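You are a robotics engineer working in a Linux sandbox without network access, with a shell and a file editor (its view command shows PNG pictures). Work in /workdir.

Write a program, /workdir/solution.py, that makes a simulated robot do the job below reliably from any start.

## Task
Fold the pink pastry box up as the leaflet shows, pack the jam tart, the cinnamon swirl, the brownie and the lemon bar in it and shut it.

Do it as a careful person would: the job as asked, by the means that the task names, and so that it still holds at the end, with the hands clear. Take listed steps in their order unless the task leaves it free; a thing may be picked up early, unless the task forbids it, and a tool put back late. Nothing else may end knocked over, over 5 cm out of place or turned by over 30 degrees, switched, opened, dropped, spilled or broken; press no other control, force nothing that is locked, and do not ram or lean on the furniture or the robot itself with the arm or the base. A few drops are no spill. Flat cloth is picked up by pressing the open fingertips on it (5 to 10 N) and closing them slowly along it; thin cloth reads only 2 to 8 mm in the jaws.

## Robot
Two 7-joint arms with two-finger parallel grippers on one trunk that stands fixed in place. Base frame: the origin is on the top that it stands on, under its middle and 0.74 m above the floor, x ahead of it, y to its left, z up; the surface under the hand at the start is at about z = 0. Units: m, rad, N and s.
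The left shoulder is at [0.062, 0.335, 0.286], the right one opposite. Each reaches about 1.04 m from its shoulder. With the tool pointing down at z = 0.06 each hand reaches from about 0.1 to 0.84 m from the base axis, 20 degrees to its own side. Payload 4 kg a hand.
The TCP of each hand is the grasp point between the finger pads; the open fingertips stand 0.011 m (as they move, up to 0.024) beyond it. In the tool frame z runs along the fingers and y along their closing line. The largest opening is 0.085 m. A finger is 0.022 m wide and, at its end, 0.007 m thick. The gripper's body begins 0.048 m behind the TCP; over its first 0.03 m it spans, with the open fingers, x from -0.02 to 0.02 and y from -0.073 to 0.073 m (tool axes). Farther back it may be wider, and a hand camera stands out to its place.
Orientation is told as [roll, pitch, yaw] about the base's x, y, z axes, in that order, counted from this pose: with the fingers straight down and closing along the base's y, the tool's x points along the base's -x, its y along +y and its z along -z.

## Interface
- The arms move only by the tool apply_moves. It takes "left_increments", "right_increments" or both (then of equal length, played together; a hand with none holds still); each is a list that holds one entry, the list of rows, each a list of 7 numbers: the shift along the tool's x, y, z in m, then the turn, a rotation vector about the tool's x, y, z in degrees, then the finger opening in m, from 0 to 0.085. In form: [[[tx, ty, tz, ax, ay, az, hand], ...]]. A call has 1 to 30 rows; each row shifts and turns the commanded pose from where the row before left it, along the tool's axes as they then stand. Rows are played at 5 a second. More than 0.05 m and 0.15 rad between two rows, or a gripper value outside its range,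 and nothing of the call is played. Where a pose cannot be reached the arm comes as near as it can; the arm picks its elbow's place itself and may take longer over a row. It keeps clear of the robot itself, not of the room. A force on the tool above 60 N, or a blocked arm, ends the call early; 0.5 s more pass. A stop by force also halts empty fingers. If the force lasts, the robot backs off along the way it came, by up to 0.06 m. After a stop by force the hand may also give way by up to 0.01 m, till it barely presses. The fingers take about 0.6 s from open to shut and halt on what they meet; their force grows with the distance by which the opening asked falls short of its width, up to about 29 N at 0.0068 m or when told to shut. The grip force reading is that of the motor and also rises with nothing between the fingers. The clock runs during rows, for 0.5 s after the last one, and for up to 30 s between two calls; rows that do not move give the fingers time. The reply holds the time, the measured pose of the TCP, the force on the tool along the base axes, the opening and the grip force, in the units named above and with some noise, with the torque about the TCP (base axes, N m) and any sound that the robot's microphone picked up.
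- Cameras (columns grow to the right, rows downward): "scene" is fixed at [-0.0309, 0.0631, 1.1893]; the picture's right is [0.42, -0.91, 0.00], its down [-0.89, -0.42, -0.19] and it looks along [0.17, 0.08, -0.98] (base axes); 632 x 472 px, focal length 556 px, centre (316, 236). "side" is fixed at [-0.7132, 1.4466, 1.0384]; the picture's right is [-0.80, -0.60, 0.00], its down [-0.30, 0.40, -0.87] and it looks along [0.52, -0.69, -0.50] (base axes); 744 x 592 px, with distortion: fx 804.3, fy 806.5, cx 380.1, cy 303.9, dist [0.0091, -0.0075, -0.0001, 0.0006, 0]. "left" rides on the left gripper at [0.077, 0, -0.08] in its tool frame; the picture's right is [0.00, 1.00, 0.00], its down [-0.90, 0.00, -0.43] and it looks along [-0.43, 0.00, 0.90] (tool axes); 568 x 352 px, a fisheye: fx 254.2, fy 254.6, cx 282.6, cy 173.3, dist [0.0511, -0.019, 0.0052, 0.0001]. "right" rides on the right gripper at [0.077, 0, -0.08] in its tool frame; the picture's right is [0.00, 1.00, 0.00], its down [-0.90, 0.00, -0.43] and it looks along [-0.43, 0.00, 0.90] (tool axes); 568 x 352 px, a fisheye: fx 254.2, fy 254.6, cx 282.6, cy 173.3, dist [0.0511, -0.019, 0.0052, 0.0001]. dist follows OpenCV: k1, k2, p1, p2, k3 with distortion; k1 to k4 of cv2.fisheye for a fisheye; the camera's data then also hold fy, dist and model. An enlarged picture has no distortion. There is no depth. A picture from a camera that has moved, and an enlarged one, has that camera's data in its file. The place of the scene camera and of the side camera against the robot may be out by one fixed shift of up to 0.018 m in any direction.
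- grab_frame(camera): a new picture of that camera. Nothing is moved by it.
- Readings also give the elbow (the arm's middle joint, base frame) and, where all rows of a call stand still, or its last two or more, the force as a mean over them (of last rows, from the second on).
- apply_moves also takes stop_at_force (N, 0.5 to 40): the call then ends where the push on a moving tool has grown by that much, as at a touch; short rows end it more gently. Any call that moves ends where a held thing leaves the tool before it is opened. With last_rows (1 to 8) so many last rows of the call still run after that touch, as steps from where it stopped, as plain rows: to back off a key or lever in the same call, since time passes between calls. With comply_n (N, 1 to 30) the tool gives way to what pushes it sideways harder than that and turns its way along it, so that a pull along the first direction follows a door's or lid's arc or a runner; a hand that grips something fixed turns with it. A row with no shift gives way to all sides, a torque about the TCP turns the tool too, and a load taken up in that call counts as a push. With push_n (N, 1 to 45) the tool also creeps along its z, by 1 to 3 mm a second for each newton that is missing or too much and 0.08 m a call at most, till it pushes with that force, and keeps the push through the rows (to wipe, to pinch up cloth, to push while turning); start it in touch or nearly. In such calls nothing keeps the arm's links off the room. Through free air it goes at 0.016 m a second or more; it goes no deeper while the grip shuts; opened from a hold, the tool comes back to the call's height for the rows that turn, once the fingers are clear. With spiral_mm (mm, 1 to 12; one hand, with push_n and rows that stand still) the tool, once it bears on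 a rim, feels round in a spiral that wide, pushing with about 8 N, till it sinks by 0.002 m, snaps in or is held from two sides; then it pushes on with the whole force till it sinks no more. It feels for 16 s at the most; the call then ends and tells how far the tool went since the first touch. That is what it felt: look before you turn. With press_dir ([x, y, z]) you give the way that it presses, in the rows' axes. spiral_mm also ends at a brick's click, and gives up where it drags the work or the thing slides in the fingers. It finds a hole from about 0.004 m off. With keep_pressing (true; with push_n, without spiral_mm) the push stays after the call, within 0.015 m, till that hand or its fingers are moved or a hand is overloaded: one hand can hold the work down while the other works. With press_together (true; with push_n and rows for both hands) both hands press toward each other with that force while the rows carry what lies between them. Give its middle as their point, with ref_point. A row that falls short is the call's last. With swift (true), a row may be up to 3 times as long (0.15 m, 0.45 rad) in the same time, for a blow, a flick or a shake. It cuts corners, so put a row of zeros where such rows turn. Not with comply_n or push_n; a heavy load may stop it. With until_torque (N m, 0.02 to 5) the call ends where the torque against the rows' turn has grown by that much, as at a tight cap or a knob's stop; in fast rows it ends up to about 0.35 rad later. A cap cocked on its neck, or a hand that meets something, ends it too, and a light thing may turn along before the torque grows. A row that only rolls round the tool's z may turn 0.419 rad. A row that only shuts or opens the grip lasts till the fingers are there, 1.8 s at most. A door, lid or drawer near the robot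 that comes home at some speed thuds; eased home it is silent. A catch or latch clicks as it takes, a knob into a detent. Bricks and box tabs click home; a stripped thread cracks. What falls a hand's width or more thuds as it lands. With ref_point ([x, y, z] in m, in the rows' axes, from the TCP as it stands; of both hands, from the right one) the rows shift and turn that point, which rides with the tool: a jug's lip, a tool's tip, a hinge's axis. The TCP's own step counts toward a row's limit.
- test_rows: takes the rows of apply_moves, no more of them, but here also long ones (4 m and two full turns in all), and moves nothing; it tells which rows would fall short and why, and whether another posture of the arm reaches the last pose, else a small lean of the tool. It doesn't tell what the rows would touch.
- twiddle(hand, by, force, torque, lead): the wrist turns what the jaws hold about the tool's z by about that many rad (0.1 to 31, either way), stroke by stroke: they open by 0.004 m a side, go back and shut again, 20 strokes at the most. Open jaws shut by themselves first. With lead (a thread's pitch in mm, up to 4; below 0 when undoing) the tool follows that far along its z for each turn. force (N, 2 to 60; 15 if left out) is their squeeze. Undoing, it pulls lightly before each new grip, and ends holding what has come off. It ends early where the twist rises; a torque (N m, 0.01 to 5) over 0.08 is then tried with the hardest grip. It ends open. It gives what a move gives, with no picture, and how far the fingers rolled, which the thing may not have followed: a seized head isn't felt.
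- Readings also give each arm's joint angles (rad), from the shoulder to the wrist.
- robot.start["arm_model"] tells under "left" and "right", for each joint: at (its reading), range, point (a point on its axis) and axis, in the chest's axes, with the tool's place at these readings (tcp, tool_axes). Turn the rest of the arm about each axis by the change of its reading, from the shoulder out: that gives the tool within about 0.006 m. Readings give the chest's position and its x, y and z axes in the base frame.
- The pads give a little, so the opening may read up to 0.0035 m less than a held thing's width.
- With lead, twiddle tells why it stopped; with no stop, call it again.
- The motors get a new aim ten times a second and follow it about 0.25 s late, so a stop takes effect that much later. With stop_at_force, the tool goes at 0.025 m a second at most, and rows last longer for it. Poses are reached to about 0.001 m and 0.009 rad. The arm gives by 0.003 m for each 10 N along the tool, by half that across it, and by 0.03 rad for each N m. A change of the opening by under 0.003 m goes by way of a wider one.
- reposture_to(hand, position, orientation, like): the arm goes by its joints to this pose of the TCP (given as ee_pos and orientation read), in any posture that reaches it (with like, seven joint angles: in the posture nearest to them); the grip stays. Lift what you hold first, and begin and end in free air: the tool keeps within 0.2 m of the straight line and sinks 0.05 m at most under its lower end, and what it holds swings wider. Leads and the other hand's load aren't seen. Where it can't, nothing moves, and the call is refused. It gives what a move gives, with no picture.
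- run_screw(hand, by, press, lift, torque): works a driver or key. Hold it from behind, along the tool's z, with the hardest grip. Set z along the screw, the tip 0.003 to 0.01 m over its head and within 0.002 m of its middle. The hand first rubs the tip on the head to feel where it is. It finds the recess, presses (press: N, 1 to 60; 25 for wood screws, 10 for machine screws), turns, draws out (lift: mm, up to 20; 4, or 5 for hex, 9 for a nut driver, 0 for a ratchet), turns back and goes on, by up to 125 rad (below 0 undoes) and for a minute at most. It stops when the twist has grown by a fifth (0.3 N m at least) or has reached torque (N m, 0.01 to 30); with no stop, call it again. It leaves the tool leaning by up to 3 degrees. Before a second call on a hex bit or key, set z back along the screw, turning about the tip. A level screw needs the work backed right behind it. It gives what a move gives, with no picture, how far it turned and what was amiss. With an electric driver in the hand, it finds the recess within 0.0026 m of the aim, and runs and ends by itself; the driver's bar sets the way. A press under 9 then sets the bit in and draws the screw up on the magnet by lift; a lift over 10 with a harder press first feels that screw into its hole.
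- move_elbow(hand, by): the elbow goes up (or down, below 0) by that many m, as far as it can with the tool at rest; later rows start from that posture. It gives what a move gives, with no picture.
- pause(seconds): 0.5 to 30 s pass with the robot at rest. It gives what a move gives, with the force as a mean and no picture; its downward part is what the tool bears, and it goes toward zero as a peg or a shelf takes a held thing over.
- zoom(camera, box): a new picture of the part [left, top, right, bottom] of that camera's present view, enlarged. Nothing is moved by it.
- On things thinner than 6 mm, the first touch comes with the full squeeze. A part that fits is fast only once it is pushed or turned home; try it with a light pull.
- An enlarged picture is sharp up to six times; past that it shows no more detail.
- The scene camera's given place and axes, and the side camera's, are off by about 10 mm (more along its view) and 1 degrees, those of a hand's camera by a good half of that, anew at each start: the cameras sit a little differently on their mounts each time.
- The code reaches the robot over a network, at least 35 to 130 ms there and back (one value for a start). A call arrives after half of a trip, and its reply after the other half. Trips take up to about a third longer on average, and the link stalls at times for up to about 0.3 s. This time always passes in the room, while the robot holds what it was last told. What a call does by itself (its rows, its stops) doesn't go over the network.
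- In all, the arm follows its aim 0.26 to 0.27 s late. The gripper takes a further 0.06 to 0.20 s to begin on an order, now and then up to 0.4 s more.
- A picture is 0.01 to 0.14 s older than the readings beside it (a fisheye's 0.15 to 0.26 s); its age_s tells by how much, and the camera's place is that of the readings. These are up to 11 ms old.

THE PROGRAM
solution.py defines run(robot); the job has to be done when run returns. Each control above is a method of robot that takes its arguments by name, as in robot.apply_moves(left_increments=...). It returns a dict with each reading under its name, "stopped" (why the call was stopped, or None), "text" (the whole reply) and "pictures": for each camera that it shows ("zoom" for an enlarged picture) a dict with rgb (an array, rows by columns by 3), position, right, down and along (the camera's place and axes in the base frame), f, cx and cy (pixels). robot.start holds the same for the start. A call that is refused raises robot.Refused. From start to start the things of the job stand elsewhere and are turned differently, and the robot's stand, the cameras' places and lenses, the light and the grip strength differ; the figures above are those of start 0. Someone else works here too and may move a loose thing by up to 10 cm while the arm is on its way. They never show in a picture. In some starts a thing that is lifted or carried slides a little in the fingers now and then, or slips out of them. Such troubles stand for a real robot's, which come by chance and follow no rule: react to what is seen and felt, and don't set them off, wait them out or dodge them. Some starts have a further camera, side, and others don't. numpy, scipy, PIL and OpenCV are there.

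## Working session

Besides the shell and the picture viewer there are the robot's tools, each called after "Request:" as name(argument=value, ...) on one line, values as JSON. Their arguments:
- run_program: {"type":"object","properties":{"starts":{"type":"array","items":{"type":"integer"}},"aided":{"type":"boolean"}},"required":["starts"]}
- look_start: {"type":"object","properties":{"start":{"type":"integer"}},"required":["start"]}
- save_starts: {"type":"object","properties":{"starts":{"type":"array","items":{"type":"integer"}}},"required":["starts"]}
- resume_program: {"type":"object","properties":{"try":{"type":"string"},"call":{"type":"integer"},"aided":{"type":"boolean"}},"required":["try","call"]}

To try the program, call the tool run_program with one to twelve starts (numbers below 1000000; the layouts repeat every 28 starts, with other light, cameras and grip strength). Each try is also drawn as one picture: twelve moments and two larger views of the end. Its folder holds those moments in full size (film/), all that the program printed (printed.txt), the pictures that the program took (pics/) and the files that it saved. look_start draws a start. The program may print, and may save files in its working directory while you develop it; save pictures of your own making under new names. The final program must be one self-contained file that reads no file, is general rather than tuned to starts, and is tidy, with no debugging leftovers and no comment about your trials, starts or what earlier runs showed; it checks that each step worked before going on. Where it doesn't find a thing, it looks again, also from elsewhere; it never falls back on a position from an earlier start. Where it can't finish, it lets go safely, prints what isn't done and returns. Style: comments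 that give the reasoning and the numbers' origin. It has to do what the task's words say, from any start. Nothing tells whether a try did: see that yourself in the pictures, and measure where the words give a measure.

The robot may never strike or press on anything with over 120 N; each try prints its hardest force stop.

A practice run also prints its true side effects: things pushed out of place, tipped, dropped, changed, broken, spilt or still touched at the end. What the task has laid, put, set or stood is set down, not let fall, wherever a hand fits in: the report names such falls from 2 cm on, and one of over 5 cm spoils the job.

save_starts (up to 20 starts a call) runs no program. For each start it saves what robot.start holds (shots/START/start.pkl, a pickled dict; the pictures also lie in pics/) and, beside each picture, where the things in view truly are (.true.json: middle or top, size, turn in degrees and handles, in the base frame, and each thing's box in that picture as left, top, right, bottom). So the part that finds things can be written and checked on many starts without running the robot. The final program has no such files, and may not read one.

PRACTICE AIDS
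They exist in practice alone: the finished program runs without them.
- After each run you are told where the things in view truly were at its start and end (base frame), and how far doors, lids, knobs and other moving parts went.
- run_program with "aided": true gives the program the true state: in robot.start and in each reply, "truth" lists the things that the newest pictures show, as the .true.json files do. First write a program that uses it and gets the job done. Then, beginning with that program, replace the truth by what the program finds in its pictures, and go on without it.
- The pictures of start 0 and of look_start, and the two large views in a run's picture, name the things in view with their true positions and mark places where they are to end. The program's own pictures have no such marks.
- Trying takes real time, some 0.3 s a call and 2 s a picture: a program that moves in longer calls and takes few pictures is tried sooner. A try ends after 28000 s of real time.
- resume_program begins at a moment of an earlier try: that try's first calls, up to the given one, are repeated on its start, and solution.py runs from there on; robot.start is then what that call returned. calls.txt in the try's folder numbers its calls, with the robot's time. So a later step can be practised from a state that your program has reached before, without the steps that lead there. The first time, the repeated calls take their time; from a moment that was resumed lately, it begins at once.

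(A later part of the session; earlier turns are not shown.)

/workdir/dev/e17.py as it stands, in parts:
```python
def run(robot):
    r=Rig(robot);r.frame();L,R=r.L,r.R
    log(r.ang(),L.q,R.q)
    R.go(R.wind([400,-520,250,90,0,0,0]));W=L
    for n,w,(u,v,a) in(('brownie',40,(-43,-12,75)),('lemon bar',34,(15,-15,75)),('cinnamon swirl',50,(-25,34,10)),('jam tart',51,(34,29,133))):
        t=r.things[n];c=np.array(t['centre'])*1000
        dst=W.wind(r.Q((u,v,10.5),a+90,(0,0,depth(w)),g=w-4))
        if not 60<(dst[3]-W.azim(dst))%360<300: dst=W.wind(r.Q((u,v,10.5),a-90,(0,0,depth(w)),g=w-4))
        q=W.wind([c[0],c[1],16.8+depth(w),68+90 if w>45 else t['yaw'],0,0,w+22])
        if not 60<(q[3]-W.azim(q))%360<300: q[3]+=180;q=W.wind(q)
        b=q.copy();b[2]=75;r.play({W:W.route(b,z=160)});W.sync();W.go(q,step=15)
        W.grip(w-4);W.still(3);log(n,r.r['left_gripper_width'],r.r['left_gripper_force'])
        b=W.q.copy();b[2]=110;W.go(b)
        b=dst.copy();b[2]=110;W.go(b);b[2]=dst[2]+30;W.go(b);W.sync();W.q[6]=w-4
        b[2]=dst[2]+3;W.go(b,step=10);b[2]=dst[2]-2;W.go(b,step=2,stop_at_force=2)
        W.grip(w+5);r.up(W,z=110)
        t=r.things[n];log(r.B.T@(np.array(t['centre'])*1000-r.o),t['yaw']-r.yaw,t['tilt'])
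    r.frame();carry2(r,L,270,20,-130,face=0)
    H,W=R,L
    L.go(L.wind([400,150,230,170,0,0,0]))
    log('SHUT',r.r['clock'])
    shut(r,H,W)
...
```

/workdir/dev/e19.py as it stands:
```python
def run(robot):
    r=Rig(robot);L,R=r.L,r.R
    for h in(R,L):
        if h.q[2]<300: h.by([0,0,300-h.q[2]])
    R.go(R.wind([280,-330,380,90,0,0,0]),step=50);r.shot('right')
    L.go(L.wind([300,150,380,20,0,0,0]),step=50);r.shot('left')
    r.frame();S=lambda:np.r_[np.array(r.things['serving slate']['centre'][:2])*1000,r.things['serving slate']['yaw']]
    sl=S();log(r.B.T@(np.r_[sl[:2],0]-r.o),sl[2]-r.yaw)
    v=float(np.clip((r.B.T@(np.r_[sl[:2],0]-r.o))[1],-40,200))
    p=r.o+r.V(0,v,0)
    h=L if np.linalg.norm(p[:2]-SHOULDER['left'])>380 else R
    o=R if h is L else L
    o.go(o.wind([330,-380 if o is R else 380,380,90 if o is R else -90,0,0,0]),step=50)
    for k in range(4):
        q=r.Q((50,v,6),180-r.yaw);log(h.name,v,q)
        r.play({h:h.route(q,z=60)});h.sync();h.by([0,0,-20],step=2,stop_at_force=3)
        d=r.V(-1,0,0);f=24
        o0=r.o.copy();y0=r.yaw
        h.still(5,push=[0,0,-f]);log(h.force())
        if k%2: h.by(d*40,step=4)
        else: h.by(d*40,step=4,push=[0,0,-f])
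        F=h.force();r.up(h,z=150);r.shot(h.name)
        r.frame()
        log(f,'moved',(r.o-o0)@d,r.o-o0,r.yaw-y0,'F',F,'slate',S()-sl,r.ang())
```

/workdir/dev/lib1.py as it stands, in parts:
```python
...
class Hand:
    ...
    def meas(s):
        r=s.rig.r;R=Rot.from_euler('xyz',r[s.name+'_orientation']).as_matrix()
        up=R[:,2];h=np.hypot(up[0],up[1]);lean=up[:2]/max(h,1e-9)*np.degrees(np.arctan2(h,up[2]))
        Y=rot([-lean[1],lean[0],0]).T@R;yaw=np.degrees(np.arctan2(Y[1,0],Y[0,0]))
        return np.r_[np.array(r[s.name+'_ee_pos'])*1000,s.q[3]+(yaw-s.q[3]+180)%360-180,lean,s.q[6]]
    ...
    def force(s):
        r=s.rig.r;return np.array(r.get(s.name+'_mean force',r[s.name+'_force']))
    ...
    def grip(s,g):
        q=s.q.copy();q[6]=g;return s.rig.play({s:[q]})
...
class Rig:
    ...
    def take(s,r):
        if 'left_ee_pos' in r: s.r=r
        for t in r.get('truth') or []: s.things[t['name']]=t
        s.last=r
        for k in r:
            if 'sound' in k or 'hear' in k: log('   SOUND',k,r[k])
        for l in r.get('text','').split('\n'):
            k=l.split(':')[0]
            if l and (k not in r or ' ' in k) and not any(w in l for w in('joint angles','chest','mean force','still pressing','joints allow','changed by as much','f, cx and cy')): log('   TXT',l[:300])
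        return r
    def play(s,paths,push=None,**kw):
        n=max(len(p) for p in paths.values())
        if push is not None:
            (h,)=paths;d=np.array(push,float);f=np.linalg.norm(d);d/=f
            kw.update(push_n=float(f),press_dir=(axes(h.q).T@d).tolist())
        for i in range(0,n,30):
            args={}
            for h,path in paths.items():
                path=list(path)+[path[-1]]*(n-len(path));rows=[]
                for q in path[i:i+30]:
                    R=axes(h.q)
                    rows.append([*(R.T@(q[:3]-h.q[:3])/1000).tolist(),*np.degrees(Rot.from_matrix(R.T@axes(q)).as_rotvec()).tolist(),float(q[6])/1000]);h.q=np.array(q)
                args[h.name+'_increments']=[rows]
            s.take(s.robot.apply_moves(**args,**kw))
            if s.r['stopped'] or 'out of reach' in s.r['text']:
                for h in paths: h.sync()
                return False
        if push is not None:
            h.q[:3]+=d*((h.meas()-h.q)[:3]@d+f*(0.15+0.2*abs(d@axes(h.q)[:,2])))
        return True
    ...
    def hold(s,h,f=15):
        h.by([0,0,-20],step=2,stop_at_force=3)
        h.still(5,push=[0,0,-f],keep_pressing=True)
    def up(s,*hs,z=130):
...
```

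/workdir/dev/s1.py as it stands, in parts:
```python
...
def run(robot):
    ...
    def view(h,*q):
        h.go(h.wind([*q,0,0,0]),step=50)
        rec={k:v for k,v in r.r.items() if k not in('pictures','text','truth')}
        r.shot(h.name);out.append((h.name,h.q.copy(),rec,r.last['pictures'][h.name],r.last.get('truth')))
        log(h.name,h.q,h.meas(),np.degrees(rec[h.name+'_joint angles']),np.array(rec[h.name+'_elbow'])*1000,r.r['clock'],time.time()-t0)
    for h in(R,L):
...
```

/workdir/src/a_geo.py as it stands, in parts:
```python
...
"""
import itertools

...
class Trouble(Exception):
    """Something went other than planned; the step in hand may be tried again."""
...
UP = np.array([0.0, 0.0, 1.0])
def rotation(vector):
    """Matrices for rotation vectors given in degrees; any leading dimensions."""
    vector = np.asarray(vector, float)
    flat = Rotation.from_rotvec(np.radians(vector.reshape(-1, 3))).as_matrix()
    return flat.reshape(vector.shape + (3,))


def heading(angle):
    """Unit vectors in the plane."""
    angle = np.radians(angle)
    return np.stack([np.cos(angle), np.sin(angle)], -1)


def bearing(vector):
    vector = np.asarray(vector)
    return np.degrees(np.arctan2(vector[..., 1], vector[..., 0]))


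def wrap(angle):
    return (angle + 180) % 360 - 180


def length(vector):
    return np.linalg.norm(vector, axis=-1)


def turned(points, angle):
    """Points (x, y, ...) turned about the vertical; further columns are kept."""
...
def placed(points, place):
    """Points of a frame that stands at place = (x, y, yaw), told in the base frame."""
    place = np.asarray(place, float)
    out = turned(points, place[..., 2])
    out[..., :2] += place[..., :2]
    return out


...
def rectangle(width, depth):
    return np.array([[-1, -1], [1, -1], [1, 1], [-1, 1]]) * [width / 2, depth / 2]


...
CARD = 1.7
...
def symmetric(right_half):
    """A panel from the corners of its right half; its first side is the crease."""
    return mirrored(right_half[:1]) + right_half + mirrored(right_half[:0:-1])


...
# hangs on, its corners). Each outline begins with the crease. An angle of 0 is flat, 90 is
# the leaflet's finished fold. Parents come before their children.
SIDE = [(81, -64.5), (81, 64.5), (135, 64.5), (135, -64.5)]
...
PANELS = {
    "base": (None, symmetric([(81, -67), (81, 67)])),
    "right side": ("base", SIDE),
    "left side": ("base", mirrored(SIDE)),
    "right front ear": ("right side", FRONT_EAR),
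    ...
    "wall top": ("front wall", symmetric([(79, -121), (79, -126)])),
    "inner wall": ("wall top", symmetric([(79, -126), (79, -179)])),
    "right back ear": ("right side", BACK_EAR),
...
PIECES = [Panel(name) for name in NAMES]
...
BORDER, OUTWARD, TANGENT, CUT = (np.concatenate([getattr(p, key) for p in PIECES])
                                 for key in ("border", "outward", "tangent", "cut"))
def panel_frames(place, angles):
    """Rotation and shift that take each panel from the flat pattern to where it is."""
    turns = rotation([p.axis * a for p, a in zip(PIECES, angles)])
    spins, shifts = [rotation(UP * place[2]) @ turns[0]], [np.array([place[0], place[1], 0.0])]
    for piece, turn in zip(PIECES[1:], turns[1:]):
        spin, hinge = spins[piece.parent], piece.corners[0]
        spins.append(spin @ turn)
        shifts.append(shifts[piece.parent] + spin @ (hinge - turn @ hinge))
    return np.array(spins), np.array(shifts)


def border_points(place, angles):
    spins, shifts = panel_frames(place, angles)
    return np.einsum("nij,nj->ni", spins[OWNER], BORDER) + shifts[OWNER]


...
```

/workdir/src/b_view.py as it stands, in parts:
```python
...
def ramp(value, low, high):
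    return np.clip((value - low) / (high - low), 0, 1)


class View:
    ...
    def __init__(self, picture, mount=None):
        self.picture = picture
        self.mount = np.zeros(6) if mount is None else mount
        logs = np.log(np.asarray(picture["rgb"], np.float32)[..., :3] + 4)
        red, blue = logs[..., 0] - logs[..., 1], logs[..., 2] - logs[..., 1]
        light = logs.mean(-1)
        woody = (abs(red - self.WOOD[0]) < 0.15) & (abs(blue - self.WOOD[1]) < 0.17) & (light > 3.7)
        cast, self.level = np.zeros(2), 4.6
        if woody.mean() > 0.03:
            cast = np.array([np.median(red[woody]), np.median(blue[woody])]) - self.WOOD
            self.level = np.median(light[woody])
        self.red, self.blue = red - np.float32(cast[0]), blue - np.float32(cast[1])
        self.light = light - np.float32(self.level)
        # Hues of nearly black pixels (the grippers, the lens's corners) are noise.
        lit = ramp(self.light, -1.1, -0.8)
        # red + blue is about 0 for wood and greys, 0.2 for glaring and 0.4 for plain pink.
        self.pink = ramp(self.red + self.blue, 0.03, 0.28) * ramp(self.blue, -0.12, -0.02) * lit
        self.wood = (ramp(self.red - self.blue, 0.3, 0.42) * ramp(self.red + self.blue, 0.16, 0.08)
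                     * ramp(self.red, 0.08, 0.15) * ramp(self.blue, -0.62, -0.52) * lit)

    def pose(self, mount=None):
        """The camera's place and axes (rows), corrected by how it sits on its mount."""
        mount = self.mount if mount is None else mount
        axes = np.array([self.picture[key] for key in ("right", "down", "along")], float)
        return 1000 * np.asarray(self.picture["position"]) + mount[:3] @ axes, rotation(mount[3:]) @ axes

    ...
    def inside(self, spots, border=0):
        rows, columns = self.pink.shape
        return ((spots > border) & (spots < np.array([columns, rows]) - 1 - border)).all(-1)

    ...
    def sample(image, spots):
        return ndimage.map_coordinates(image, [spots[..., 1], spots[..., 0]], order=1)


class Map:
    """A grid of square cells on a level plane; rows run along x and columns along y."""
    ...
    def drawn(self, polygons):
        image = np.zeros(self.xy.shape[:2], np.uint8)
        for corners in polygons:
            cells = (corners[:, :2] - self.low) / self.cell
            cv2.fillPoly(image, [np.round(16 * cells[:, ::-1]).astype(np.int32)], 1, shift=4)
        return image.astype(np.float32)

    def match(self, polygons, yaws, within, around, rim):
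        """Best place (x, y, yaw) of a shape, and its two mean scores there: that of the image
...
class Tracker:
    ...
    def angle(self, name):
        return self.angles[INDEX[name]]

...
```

```bash
cd /workdir; python3 - <<'E'
import re
s=open('src/a_geo.py').read()
s=s.replace('''    "base": (None, symmetric([(81, -67), (81, 67)])),''','''    "base": (None, symmetric([(81, 67), (81, -67)])),''')
s=s.replace('''symmetric([(79, -126), (79, -179)])''','''symmetric([(79, -126), (77.5, -179.5)])''')
s=s.replace('''    spins, shifts = [rotation(UP * place[2]) @ turns[0]], [np.array([place[0], place[1], 0.0])]
    for piece, turn in zip(PIECES[1:], turns[1:]):
        spin, hinge = spins[piece.parent], piece.corners[0]
        spins.append(spin @ turn)
        shifts.append(shifts[piece.parent] + spin @ (hinge - turn @ hinge))
    return np.array(spins), np.array(shifts)
''','''    table, frames = (rotation(UP * place[2]), np.array([place[0], place[1], 0.0])), []
    for piece, turn in zip(PIECES, turns):
        spin, shift = table if piece.parent is None else frames[piece.parent]
        frames.append((spin @ turn, shift + spin @ (piece.corners[0] - turn @ piece.corners[0])))
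    return tuple(np.array(part) for part in zip(*frames))
''')
s=s.replace("# the leaflet's finished fold. Parents come before their children.","# the leaflet's finished fold. Parents come before their children. The base's own angle is its\n# tilt about the back crease, for the tray rears up when the lid is pressed to the table.")
open('src/a_geo.py','w').write(s)
E
cat > src/c_room.py <<'E'


# ---------------------------------------------------------------------------- the room

SLATE = rectangle(170, 190)
SLATE_TOP = 8.0
PASTRY_HEIGHT = 18.0
SHOULDERS = {"left": np.array([62.0, 335, 286]), "right": np.array([62.0, -335, 286])}


class Room:
    """Whatever stands on or by the table: for each kind, its height and a map of the distance
    to its footprint. A place counts as taken until a picture has shown bare table there."""

    GRID = Map((-300, -1000), (900, 1000), 5)
    CLUTTER_HEIGHT = 270   # the leaflet's stand is the tallest loose thing

    def __init__(self):
        xy = self.GRID.xy
        feet = np.min([length(xy - shoulder[:2]) for shoulder in SHOULDERS.values()], 0)
        self.obstacles = {
            "mast": (length(xy) - 25, np.inf),
            "mast foot": (length(xy - [10, 0]) - 60, 90),
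            "arm feet": (feet - 55, 300),
            "clutter": (np.full(xy.shape[:2], -50.0), self.CLUTTER_HEIGHT),
        }
        self.slate = None

    def _distances(self, taken):
        return self.GRID.cell * (ndimage.distance_transform_edt(~taken) - ndimage.distance_transform_edt(taken))

    def learn(self, views, card):
        """Map the table from survey pictures; card lists the outlines of the blank's panels."""
        grid = self.GRID
        spots = [grid.spots(view, 0) for view in views]
        bare = np.max([ndimage.uniform_filter(v.sample(v.wood, s), 3) for v, s in zip(views, spots)], 0) > 0.6
        grey = np.max([v.sample(v.slate, s) for v, s in zip(views, spots)], 0) * ~bare
        blank = ndimage.binary_dilation(grid.drawn(card), iterations=2)
        parts = ndimage.label(ndimage.binary_opening(bare, iterations=2) | blank)[0]
        free = parts == np.bincount(parts[blank]).argmax()
        slate, within, around = grid.match([SLATE], np.arange(0, 180, 3), grey - (bare | blank), free, 25)
        if within < 0.3 or around < 0.4:
            raise Trouble("the slate is not in sight")
        self.move_slate(slate)
        free |= self.obstacles["slate"][0] < 20
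        # The table stands against a wall, which is taken to rise from its far edge.
        corners = cv2.boxPoints(cv2.minAreaRect(grid.xy[free].astype(np.float32)))
        a, b = sorted(corners[np.argsort(corners[:, 0])[2:]], key=lambda corner: corner[1])
        self.obstacles["wall"] = ((grid.xy - a) @ heading(bearing(b - a) + 90), np.inf)
        # The robot hides the strip that it stands on, and has entries of its own.
        free |= (grid.xy[..., 0] < 90) | (self.obstacles["arm feet"][0] < 50)
        taken = ndimage.binary_opening(~free, iterations=2)
        self.obstacles["clutter"] = (self._distances(taken), self.CLUTTER_HEIGHT)

    def move_slate(self, place):
        self.slate = place
        taken = self.GRID.drawn([placed(SLATE, place)]) > 0
        self.obstacles["slate"] = (self._distances(taken), SLATE_TOP + PASTRY_HEIGHT)

    def gaps(self, points):
        """For each kind of obstacle, how far the points are from it; below 0 inside."""
        cells = np.round((points[..., :2] - self.GRID.low) / self.GRID.cell).astype(int)
        cells = np.ravel_multi_index(np.moveaxis(cells, -1, 0), self.GRID.xy.shape[:2], mode="clip")
        for kind, (distances, height) in self.obstacles.items():
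            aside, above = distances.ravel()[cells], np.maximum(points[..., 2] - height, 0)
            yield kind, np.where(above > 0, np.hypot(np.maximum(aside, 0), above), aside)


class Pastry:
    """A pastry's shape and looks, and its slot in the box.

    The outline's x is the way that the hand faces, so the jaws close across its width. The
    four slots were laid out to leave the most room between pastries, walls and opening
    fingers when they are filled in order, and to keep clear of the flap that tucks in at the
    front. Each slot faces so that a hand that leans back leans away from the walls.
    """

    def __init__(self, name, size, slot):
        self.name, self.slot, self.width = name, slot, size[-1]
        self.round = len(size) == 1
        self.outline = self.width / 2 * heading(np.arange(0, 360, 15)) if self.round else rectangle(*size)
        self.place, self.foot, self.packed = None, SLATE_TOP, False

    def locate(self, views, centre, radius, foot, cell=1.0):
        """Seek it within radius of centre, standing at the height foot. Seen at half its height,
        its top and its bottom stick out alike to either side, whatever the view."""
        grid = Map(centre[:2] - radius - 45, centre[:2] + radius + 45, cell)
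        own, cake, seen = 0, 0, 0
        for view in views:
            spots = grid.spots(view, foot + PASTRY_HEIGHT / 2)
            colours = view.pastry_colours()
            weight = view.sample(view.lit, spots)
            own = own + weight * view.sample(colours[self.name], spots)
            cake = cake + weight * view.sample(colours["any"], spots)
            seen = seen + weight
        own, cake = own / (seen + 0.05), cake / (seen + 0.05)
        yaws = [0] if self.round else np.arange(0, 180, 3 * cell)
        place, within, around = grid.match([self.outline], yaws, own + cake, -cake, 8)
        found = within > 1.0 and within + around > 0.6
        if found:
            self.place, self.foot = place, foot
        return found


def order_of_packing():
    return [Pastry("brownie", (50, 40), (-43, -12, -15)), Pastry("lemon bar", (54, 34), (15, -15, -15)),
            Pastry("cinnamon swirl", (50,), (-25, 34, 100)), Pastry("jam tart", (51,), (34, 29, 43))]
E
cat > src/d_arm.py <<'E'


# ---------------------------------------------------------------------------- the arms

# A hand's pose is six numbers: the TCP; the way it faces, which is away from its camera; how
# far it leans back, toward the camera; and the opening of its fingers.
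X, Y, Z, YAW, LEAN, GRIP = range(6)
FINGER_HALF_WIDTH = 11.0
UPPER_ARM, FOREARM, WRIST_TO_TCP = 421.0, 314.0, 310.0   # from the robot's arm model

# The hand as balls (x, y, z in the tool frame, radius), from its outline in pictures.
HAND_BALLS = np.array([
    (0, 5, 11, 13), (0, -5, 11, 13), (0, 12, -15, 20), (0, -12, -15, 20),   # these open with the jaws
    (0, 48, -62, 28), (0, -48, -62, 28), (0, 0, -70, 35), (-32, 0, -102, 28), (76, 0, -100, 27),
    (48, 22, -150, 34), (48, -22, -150, 34), (0, 0, -130, 44), (0, 0, -185, 44), (0, 0, -240, 46),
    (0, 0, -WRIST_TO_TCP, 58)], float)
HAND = slice(0, len(HAND_BALLS))
LINKS = slice(len(HAND_BALLS), None)
RADII = np.concatenate([HAND_BALLS[:, 3], [52, 52, 62, 58, 58, 58]])


def overhang(grip):
    """How far the fingertips stand beyond the TCP: they swing on an arc, from 24 shut to 11."""
    return 24 - 53 * (1 - np.sqrt(1 - (np.maximum(grip / 2 - 5, 0) / 57) ** 2))


def tool_axes(poses):
    """The tool's x, y and z as the columns of a matrix."""
    (c, s), (upright, tilt) = (np.moveaxis(heading(poses[..., k]), -1, 0) for k in (YAW, LEAN))
    rows = [(-c * upright, -s, c * tilt), (-s * upright, c, s * tilt), (-tilt, 0 * c, -upright)]
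    return np.stack([np.stack(row, -1) for row in rows], -2)


def fingertip(point, face, lean=0, grip=0, ahead=0):
    """The pose that has the fingers' end at point, or a spot so far ahead of its middle."""
    pose = np.array([*point, face, lean, grip], float)
    pose[:3] -= tool_axes(pose) @ (-ahead, 0, overhang(grip))
    return pose


def front_edge(point, face, lean=0):
    return fingertip(point, face, lean, ahead=FINGER_HALF_WIDTH)


def changed(poses, index, value):
    poses = np.array(poses, float)
    poses[..., index] = value
    return poses


def in_base(poses, place):
    """Poses told in the box frame, for a box that stands at place."""
    out = placed(poses, place)
    out[..., YAW] += np.asarray(place)[..., 2]
    return out


def gap_between(balls, others, part=slice(None)):
    """The least gap between a part of one arm and all of the other."""
    apart = length(balls[..., part, None, :] - others[..., None, :, :])
    return (apart - RADII[part, None] - RADII).min((-2, -1))


class Link:
    """The robot, with its latest readings and a count of the clicks that it has heard."""

    def __init__(self, robot):
        self.robot, self.readings, self.clicks = robot, robot.start, 0

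    def call(self, control, **arguments):
        try:
            reply = getattr(self.robot, control)(**arguments)
        except self.robot.Refused as refusal:
            raise Trouble(f"{control} was refused: {refusal}") from refusal
        if "left_ee_pos" in reply:
            self.readings = reply
        self.clicks += str(reply.get("heard", "")).count("click")
        return reply

    def wait(self, seconds):
        self.call("pause", seconds=seconds)


class Arm:
    """One arm. Its yaw is kept unwrapped, because the last joint cannot go all the way round."""

    def __init__(self, link, side):
        self.link, self.side, self.shoulder = link, side, SHOULDERS[side]
        self.pose = np.append(1000 * self.read("ee_pos"), [0, 0, min(85, 1000 * self.read("gripper_width"))])
        roll = np.degrees(self.read("joint angles")[6]) * (1 if side == "right" else -1)
        self.pose[YAW] = bearing(self.pose[:3] - self.shoulder) + 180 + roll
        self.sync()

    def read(self, key):
        return np.array(self.link.readings[f"{self.side}_{key}"], float)

    def sync(self):
        """Take the measured pose for the commanded one. Rows are relative, so the two drift
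        apart through stops and pushes; in free air and at rest this makes rows exact again."""
        angles = self.read("orientation")
        self.axes = Rotation.from_euler("xyz", angles).as_matrix() * [-1, 1, -1]
        yaw = self.pose[YAW] + wrap(np.degrees(angles[2]) - self.pose[YAW])
        self.pose = np.array([*1000 * self.read("ee_pos"), yaw, -np.degrees(angles[1]), self.pose[GRIP]])

    def tip(self, ahead=0):
        """Where the fingers' end is, as measured."""
        return 1000 * self.read("ee_pos") + self.axes @ (-ahead, 0, overhang(self.pose[GRIP]))

    def jaws(self):
        return 1000 * float(self.read("gripper_width"))

    # -- the arm's shape and limits

    def to_wrist(self, poses):
        return poses[..., :3] - WRIST_TO_TCP * tool_axes(poses)[..., 2] - self.shoulder

    def roll(self, poses):
        """The yaw counted from the arm's own direction; the last joint spans 5 to 355 of it."""
        return poses[..., YAW] - bearing(self.to_wrist(poses))

    def wound(self, poses):
        """A run of poses, turned by as many full turns as bring its first into the joint's range."""
        poses = np.array(poses, float)
        poses[..., YAW] -= 360 * np.floor(self.roll(poses[..., :1, :]) / 360)
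        return poses

    def balls(self, poses, elbow=None):
        """Centres of the balls that cover hand and arm; the elbow as high as it goes, if not given."""
        centres = np.broadcast_to(HAND_BALLS[:, :3], poses.shape[:-1] + HAND_BALLS[:, :3].shape).copy()
        centres[..., :4, 1] += np.sign(HAND_BALLS[:4, 1]) * poses[..., GRIP, None] / 2
        hand = poses[..., None, :3] + centres @ np.swapaxes(tool_axes(poses), -1, -2)
        wrist = hand[..., -1, :]
        if elbow is None:
            span = length(wrist - self.shoulder)[..., None]
            way = (wrist - self.shoulder) / span
            along = np.minimum((span ** 2 + UPPER_ARM ** 2 - FOREARM ** 2) / (2 * span), UPPER_ARM)
            upward = UP - way * way[..., 2:]
            upward /= length(upward)[..., None]
            elbow = self.shoulder + along * way + np.sqrt(UPPER_ARM ** 2 - along ** 2) * upward
        links = [wrist + t * (elbow - wrist) for t in (0.35, 0.67, 1)]
        links += [elbow + t * (self.shoulder - elbow) for t in (0.22, 0.44, 0.66)]
        return np.concatenate([hand, np.stack(links, -2)], -2)

    def present_balls(self):
        return self.balls(self.pose, 1000 * self.read("elbow"))

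    def slack(self, poses, room):
        """What is left, in mm or degrees, of reach, of roll and of the gap to the room. The
        elbow's stops keep the wrist 245 to 735 from the shoulder. The robot steers its links
        round its own body, so for that only the hand is tested."""
        span, roll, balls = length(self.to_wrist(poses)), self.roll(poses), self.balls(poses)
        gaps = [(gap - RADII)[..., slice(None) if kind in ("wall", "clutter") else HAND].min(-1)
                for kind, gap in room.gaps(balls)]
        return np.stack([np.minimum(span - 252, 722 - span), np.minimum(roll - 15, 345 - roll),
                         np.min(gaps, 0) - 5], -1)

    # -- moving

    def rows(self, poses):
        rows, place, axes = [], self.pose[:3], self.axes
        for pose, after in zip(poses, tool_axes(np.array(poses))):
            turn = np.degrees(Rotation.from_matrix(axes.T @ after).as_rotvec())
            rows.append([*((pose[:3] - place) @ axes / 1000).tolist(), *turn.tolist(), float(pose[GRIP]) / 1000])
            place, axes = pose[:3], after
        return {f"{self.side}_increments": [rows]}

    def line(self, poses, step):
        """Rows' worth of poses along straight lines through poses, each turned the short way."""
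        path = [self.pose]
        for pose in poses:
            start, move = path[-1], pose - path[-1]
            move[YAW] = wrap(move[YAW])
            count = int(np.ceil(max(length(move[:3]) / step, length(move[3:5]) / 7.5, 1e-6)))
            path += [start + move * k / count for k in range(1, count + 1)]
        return path[1:]

    def play(self, path, push=None, **options):
        """Play one pose a row, pushing with the force vector push. False if a force stopped it."""
        for first in range(0, len(path), 30):
            part = path[first:first + 30]
            if push is not None:
                options.update(push_n=float(length(push)), press_dir=(push @ self.axes / length(push)).tolist())
            reply = self.link.call("apply_moves", **self.rows(part), **options)
            self.pose, self.axes = np.array(part[-1]), tool_axes(part[-1])
            short = "out of reach" in reply["text"]
            if short or reply["stopped"] or push is not None:
                self.pose[YAW] = part[len(part) // 2][YAW]
                self.sync()
            if short:
                raise Trouble(f"the {self.side} arm fell short")
            if reply["stopped"]:
                return False
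        return True

    def go(self, *poses, step=48, guard=None, settle=False):
        """Move through poses. With guard, a push of so many newtons is taken for a mishap."""
        path = self.line(poses, step)
        path += path[-1:] * (2 if settle else 0)
        if not self.play(path, **({"stop_at_force": guard} if guard else {})):
            raise Trouble(f"the {self.side} hand met something")
        if settle:
            self.sync()

    def feel(self, shift, force):
        """Creep along shift, at 10 mm a second; True if the hand was stopped by force."""
        return not self.play(self.line([self.pose + np.append(shift, [0, 0, 0])], 2), stop_at_force=force)

    def touch_down(self, height):
        """Land the fingertip on a surface at about that height. So light a threshold is now and
        then tripped by noise; a real obstacle trips it again in the same place."""
        for _ in range(5):
            self.feel(UP * (height - 4 - self.tip()[2]), 3)
            lowest = min(self.tip(side * FINGER_HALF_WIDTH)[2] for side in (-1, 1))
            if lowest < height + 1:
                return
        if lowest > height + 3:
            raise Trouble(f"the {self.side} hand landed on something")

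    def press(self, force, keep=False):
        if not self.play([self.pose] * 6, push=-force * UP, **({"keep_pressing": True} if keep else {})):
            raise Trouble(f"the {self.side} hand was overloaded")

    def set_jaws(self, grip):
        self.play([changed(self.pose, GRIP, grip)])

    def rise(self, height):
        self.go(changed(self.pose, Z, max(height, self.pose[Z])), settle=True)
E
cat > src/e_plan.py <<'E'


# ---------------------------------------------------------------------------- planning

HOVER = 150.0   # TCP height from which a hand clears the box's walls and its camera sees the box
HIGH = 380.0    # TCP height from which a hand clears the leaflet

# An option is one way to do something: which arm goes through which poses of the box frame,
# a cost of its own, and whatever its maker needs to recognise it.
Option = collections.namedtuple("Option", "jobs cost tag")


def strain(slack, comfort):
    """A cost that is 0 with comfort to spare, grows as the slack is used up, then is infinite."""
    cost = np.where(slack < 0, np.inf, 200 * np.maximum(0, 1 - slack / comfort) ** 2)
    return cost.sum(-1)


def wall_grip(u, v, face):
    # At this height the pads hold the wall's upper 30 mm, and the tips stay above the pastries.
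    return np.array([u, v, 47, face, 0, 30.0])


class Planner:
    """Finds routes for the hands, and places and routes for the box."""

    COMFORT = np.array([70, 35, 35])   # of reach, roll and gap, as in Arm.slack
    STEPS = np.array([20, 20, 10])     # of the grid of box places
    TRIP = 100                         # the cost of moving the box at all

    def __init__(self, room, box, arms):
        self.room, self.box, self.arms = room, box, arms
        self.failed = []

    def other(self, arm):
        return self.arms[1 - self.arms.index(arm)]

    def hand_route(self, arm, goal):
        """Poses that lead to goal clear of the room and the other arm, or None. A route rises,
        crosses over by way of one point, and sinks. Near its ends it may be as tight as they are."""
        start, goal, still = arm.pose, arm.wound([goal])[0], self.other(arm).present_balls()

        def slack(poses):
            apart = gap_between(arm.balls(poses), still) - 25
            return np.concatenate([arm.slack(poses, self.room) - [10, 0, 10], apart[..., None]], -1)

        def first_clear(routes):
            for route in sorted(routes, key=lambda r: length(np.diff(r[:, :4], axis=0) * [1, 1, 1, 3]).sum()):
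                poses = np.vstack([np.linspace(a, b, 12) for a, b in zip(route, route[1:])])
                leeway = [np.outer(ramp(length(poses[:, :4] - end[:4]), 250, 60), np.minimum(slack(end) - 3, 0))
                          for end in (start, goal)]
                if (slack(poses) >= np.minimum(*leeway)).all():
                    return np.vstack([np.linspace(a, b, 4)[1:] for a, b in zip(route, route[1:])])
            return None

        rolls = np.clip([arm.roll(start), arm.roll(goal)], 40, 320)
        for height in (max(start[Z], goal[Z]), max(start[Z], HIGH)):
            lifted, over = changed(start, Z, height), changed(goal, Z, height)
            vias = [np.array([x, y, height, bearing([x, y] - arm.shoulder[:2]) + roll, 0, goal[GRIP]])
                    for x in (180, 270, 360, 450) for y in np.arange(-560, 561, 80)
                    for roll in (*rolls, rolls.mean())]
            vias = np.array(vias)[(slack(np.array(vias)) > 0).all(-1)]
            route = first_clear([np.array([start, lifted, via, over, goal]) for via in [(lifted + over) / 2, *vias]])
            if route is not None:
                return route
        return None

    def grips(self):
        """The ways to take hold of the box by a wall that stands."""
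        walls = [(sign * 81.5, 0, 90) for sign, name in ((1, "right side"), (-1, "left side"))
                 if self.box.angle(name) > 60]
        if self.box.angle("inner wall") > 80:
            walls.append((0, -64.5, 0))
        return [(arm, wall_grip(u, v, face + turn)) for arm in self.arms for u, v, face in walls for turn in (0, 180)]

    def slack(self, arm, poses, places):
        """An arm's least slack over a run of poses of the box frame, for each place of the box."""
        return arm.slack(arm.wound(in_base(poses, places[:, None])), self.room).min(1)

    def intrusion(self, places, margin):
        """For each place and each kind of obstacle, how much of the card comes within margin."""
        outline = border_points((0, 0, 0), self.box.angles)[CUT][::3]
        parts = [[np.maximum(margin - gap, 0).sum(-1) for _, gap in self.room.gaps(placed(outline, part[:, None]))]
                 for part in np.array_split(places, len(places) // 3000 + 1)]
        return np.hstack(parts).T

    def box_routes(self):
        """The places that the box can be slid to (its own first), the cost of getting there, and
        each one's predecessor. A flat blank cannot be gripped, and so not turned. A box that
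        starts on or under something may move, but only so that it is never deeper in."""
        here, grips = self.box.place, self.grips()
        axes = [np.arange(np.ceil((low - at) / step), (high - at) / step)
                for low, high, at, step in zip((60, -520), (540, 520), here, self.STEPS)]
        axes = [np.union1d(axis, [0]) for axis in axes] + [np.arange(36 if grips else 1)]
        cells = np.stack(np.meshgrid(*axes, indexing="ij"), -1)
        cells, shape = cells.reshape(-1, 3), cells.shape[:3]
        places, start = here + cells * self.STEPS, np.flatnonzero((cells == 0).all(1))[0]
        depth = self.intrusion(places, 12)
        allowed = np.flatnonzero((depth <= 1.1 * depth[start]).all(1))
        if grips:
            held = [(self.slack(arm, grip[None], places[allowed]) > 10).all(-1) for arm, grip in grips]
            allowed = allowed[np.any(held, 0)]
        allowed = np.append(start, allowed[allowed != start])
        number = np.full(len(places), -1)
        number[allowed] = np.arange(len(allowed))
        number = np.pad(number.reshape(shape), ((1, 1), (1, 1), (0, 0)), constant_values=-1)
        weight = 1 + depth[allowed].sum(1) / 30
        edges = []
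        for move in itertools.product((-1, 0, 1), (-1, 0, 1), (-1, 0, 1) if grips else (0,)):
            beside = np.roll(number, move, (0, 1, 2))
            pairs = (number >= 0) & (beside >= 0) & any(move)
            edges.append((number[pairs], beside[pairs], weight[beside[pairs]] * length(np.multiply(move, (2, 2, 2.5)))))
        sources, targets, costs = (np.concatenate(column) for column in zip(*edges))
        graph = coo_matrix((costs, (sources, targets)), (len(allowed),) * 2).tocsr()
        cost, before = dijkstra(graph, indices=0, return_predecessors=True)
        cost[1:] += self.TRIP
        return places[allowed], cost, before

    def choose(self, options):
        """The best option, and the box's route to the place for it: one place if it can stay."""
        places, trip, before = self.box_routes()
        # A new place must be roomier than the present one need be, for the box never lands just so.
        spare = np.where(np.arange(len(places)) > 0, 8, 0)[:, None]
        trip += 3 * self.intrusion(places, 25).sum(1) ** 0.5
        trip[np.append(self.intrusion(places[:1], 5), self.intrusion(places[1:], 13), 0).any(1)] = np.inf
        for place in self.failed:
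            trip += 300 * ((length((places - place)[:, :2]) < 50) & (abs(wrap(places[:, 2] - place[2])) < 25))
        best = (np.inf,)
        for option in options:
            cost = trip + option.cost
            for arm, poses in option.jobs:
                live = np.flatnonzero(cost < best[0])
                cost[live] += strain(self.slack(arm, poses, places[live]) - spare[live], self.COMFORT)
            live = np.flatnonzero(cost < best[0])
            if len(option.jobs) == 2:
                # The hands' own gaps are settled by the design of each fold; here the links count.
                a, b = (arm.balls(in_base(poses, places[live, None])) for arm, poses in option.jobs)
                apart = np.minimum(gap_between(a, b, LINKS), gap_between(b, a, LINKS)).min(1, keepdims=True)
                cost[live] += strain(apart - spare[live], 45)
            if len(live) and cost[live].min() < best[0]:
                best = (cost[live].min(), option, live[cost[live].argmin()])
        if len(best) == 1:
            raise Trouble("there is no place on the table where the arms can do it")
        route = [best[2]]
        while route[-1] != 0:
            route.append(before[route[-1]])
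        route = places[route[::-1]]
        route[:, 2] = route[0, 2] + np.append(0, np.cumsum(wrap(np.diff(route[:, 2]))))
        return best[1], route

    def leg(self, route):
        """The grip that takes the box farthest along a route: arm, poses of the hand, places."""
        def reach(grip):
            arm, pose = grip
            slack = arm.slack(arm.wound(in_base(pose, route)), self.room)
            count = np.append((slack > 0).all(-1), False).argmin()
            return count, -strain(slack[:count], self.COMFORT).max(initial=0)

        arm, pose = max(self.grips(), key=reach)
        count = reach((arm, pose))[0]
        if count < 2:
            raise Trouble("no hand can take the box along its route")
        return arm, pose, route[:count]

    def stroke(self, route):
        """How to drag the flat blank along the start of a route: arm, two poses, and whether the
        slate lies on the card. The finger pulls in line with what resists, so as not to turn it."""
        here = route[0]
        card = border_points(here, self.box.angles)
        under = dict(self.room.gaps(card))["slate"] < 5
        shift = (route[min(len(route) - 1, 2 if under.any() else 6)] - here)[:2]
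        across = heading(bearing(shift) + 90)
        resisting = card[under if under.any() else CUT, :2].mean(0)
        options = []
        for arm, u, v, face in itertools.product(self.arms, (-50, 0, 50), range(-40, 221, 20), range(0, 360, 60)):
            pose = in_base(fingertip((u, v, CARD), face), here)
            # The finger slips on the card for about a fifth of its way.
            poses = arm.wound([pose, pose + np.append(1.2 * shift, np.zeros(4))])
            offline = abs((pose[:2] - resisting) @ across) * (4 if under.any() else 1)
            options.append((strain(arm.slack(poses, self.room).min(0), self.COMFORT) + offline + abs(u) / 5, arm, poses))
        cost, arm, poses = min(options, key=lambda option: option[0])
        if np.isinf(cost):
            raise Trouble("no hand reaches the blank")
        return arm, poses, under.any()
E
sed -i 's/^import itertools/import collections\nimport itertools/' src/a_geo.py
python3 - <<'E'
s=open('/workdir/src/b_view.py').read()
s=s.replace('''        lit = ramp(self.light, -1.1, -0.8)
''','''        lit = self.lit = ramp(self.light, -1.1, -0.8)
''')
s=s.replace('''
    def pose(self, mount=None):''','''        self.slate = ramp(self.red, 0.12, 0.06) * ramp(abs(self.blue), 0.25, 0.15) * ramp(self.light, 0.1, -0.1) * lit

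    def pastry_colours(self):
        """Maps of each pastry's telling colour, and of anything that may be part of a pastry."""
        red, blue, light = self.red, self.blue, self.light
        colours = {
            "lemon bar": ramp(blue, -0.7, -0.9) * ramp(red, 0.36, 0.28),
            "jam tart": ramp(red, 0.5, 0.75) * ramp(blue, -0.4, -0.25),
            "cinnamon swirl": ramp(red, 0.29, 0.34) * ramp(red, 0.7, 0.6) * ramp(blue, -0.38, -0.46),
            "brownie": (ramp(red, 0.14, 0.2) * ramp(red, 0.5, 0.42) * ramp(light, -0.25, -0.38)
                        * ramp(blue, -0.33, -0.25) * ramp(blue, 0.02, -0.05)),
        }
        colours["any"] = np.maximum(ramp(red, 0.06, 0.18) * (1 - self.pink), colours["jam tart"])
        return colours

    def pose(self, mount=None):''')
open('/workdir/src/b_view.py','w').write(s)
E
```

```text
(no output)
```

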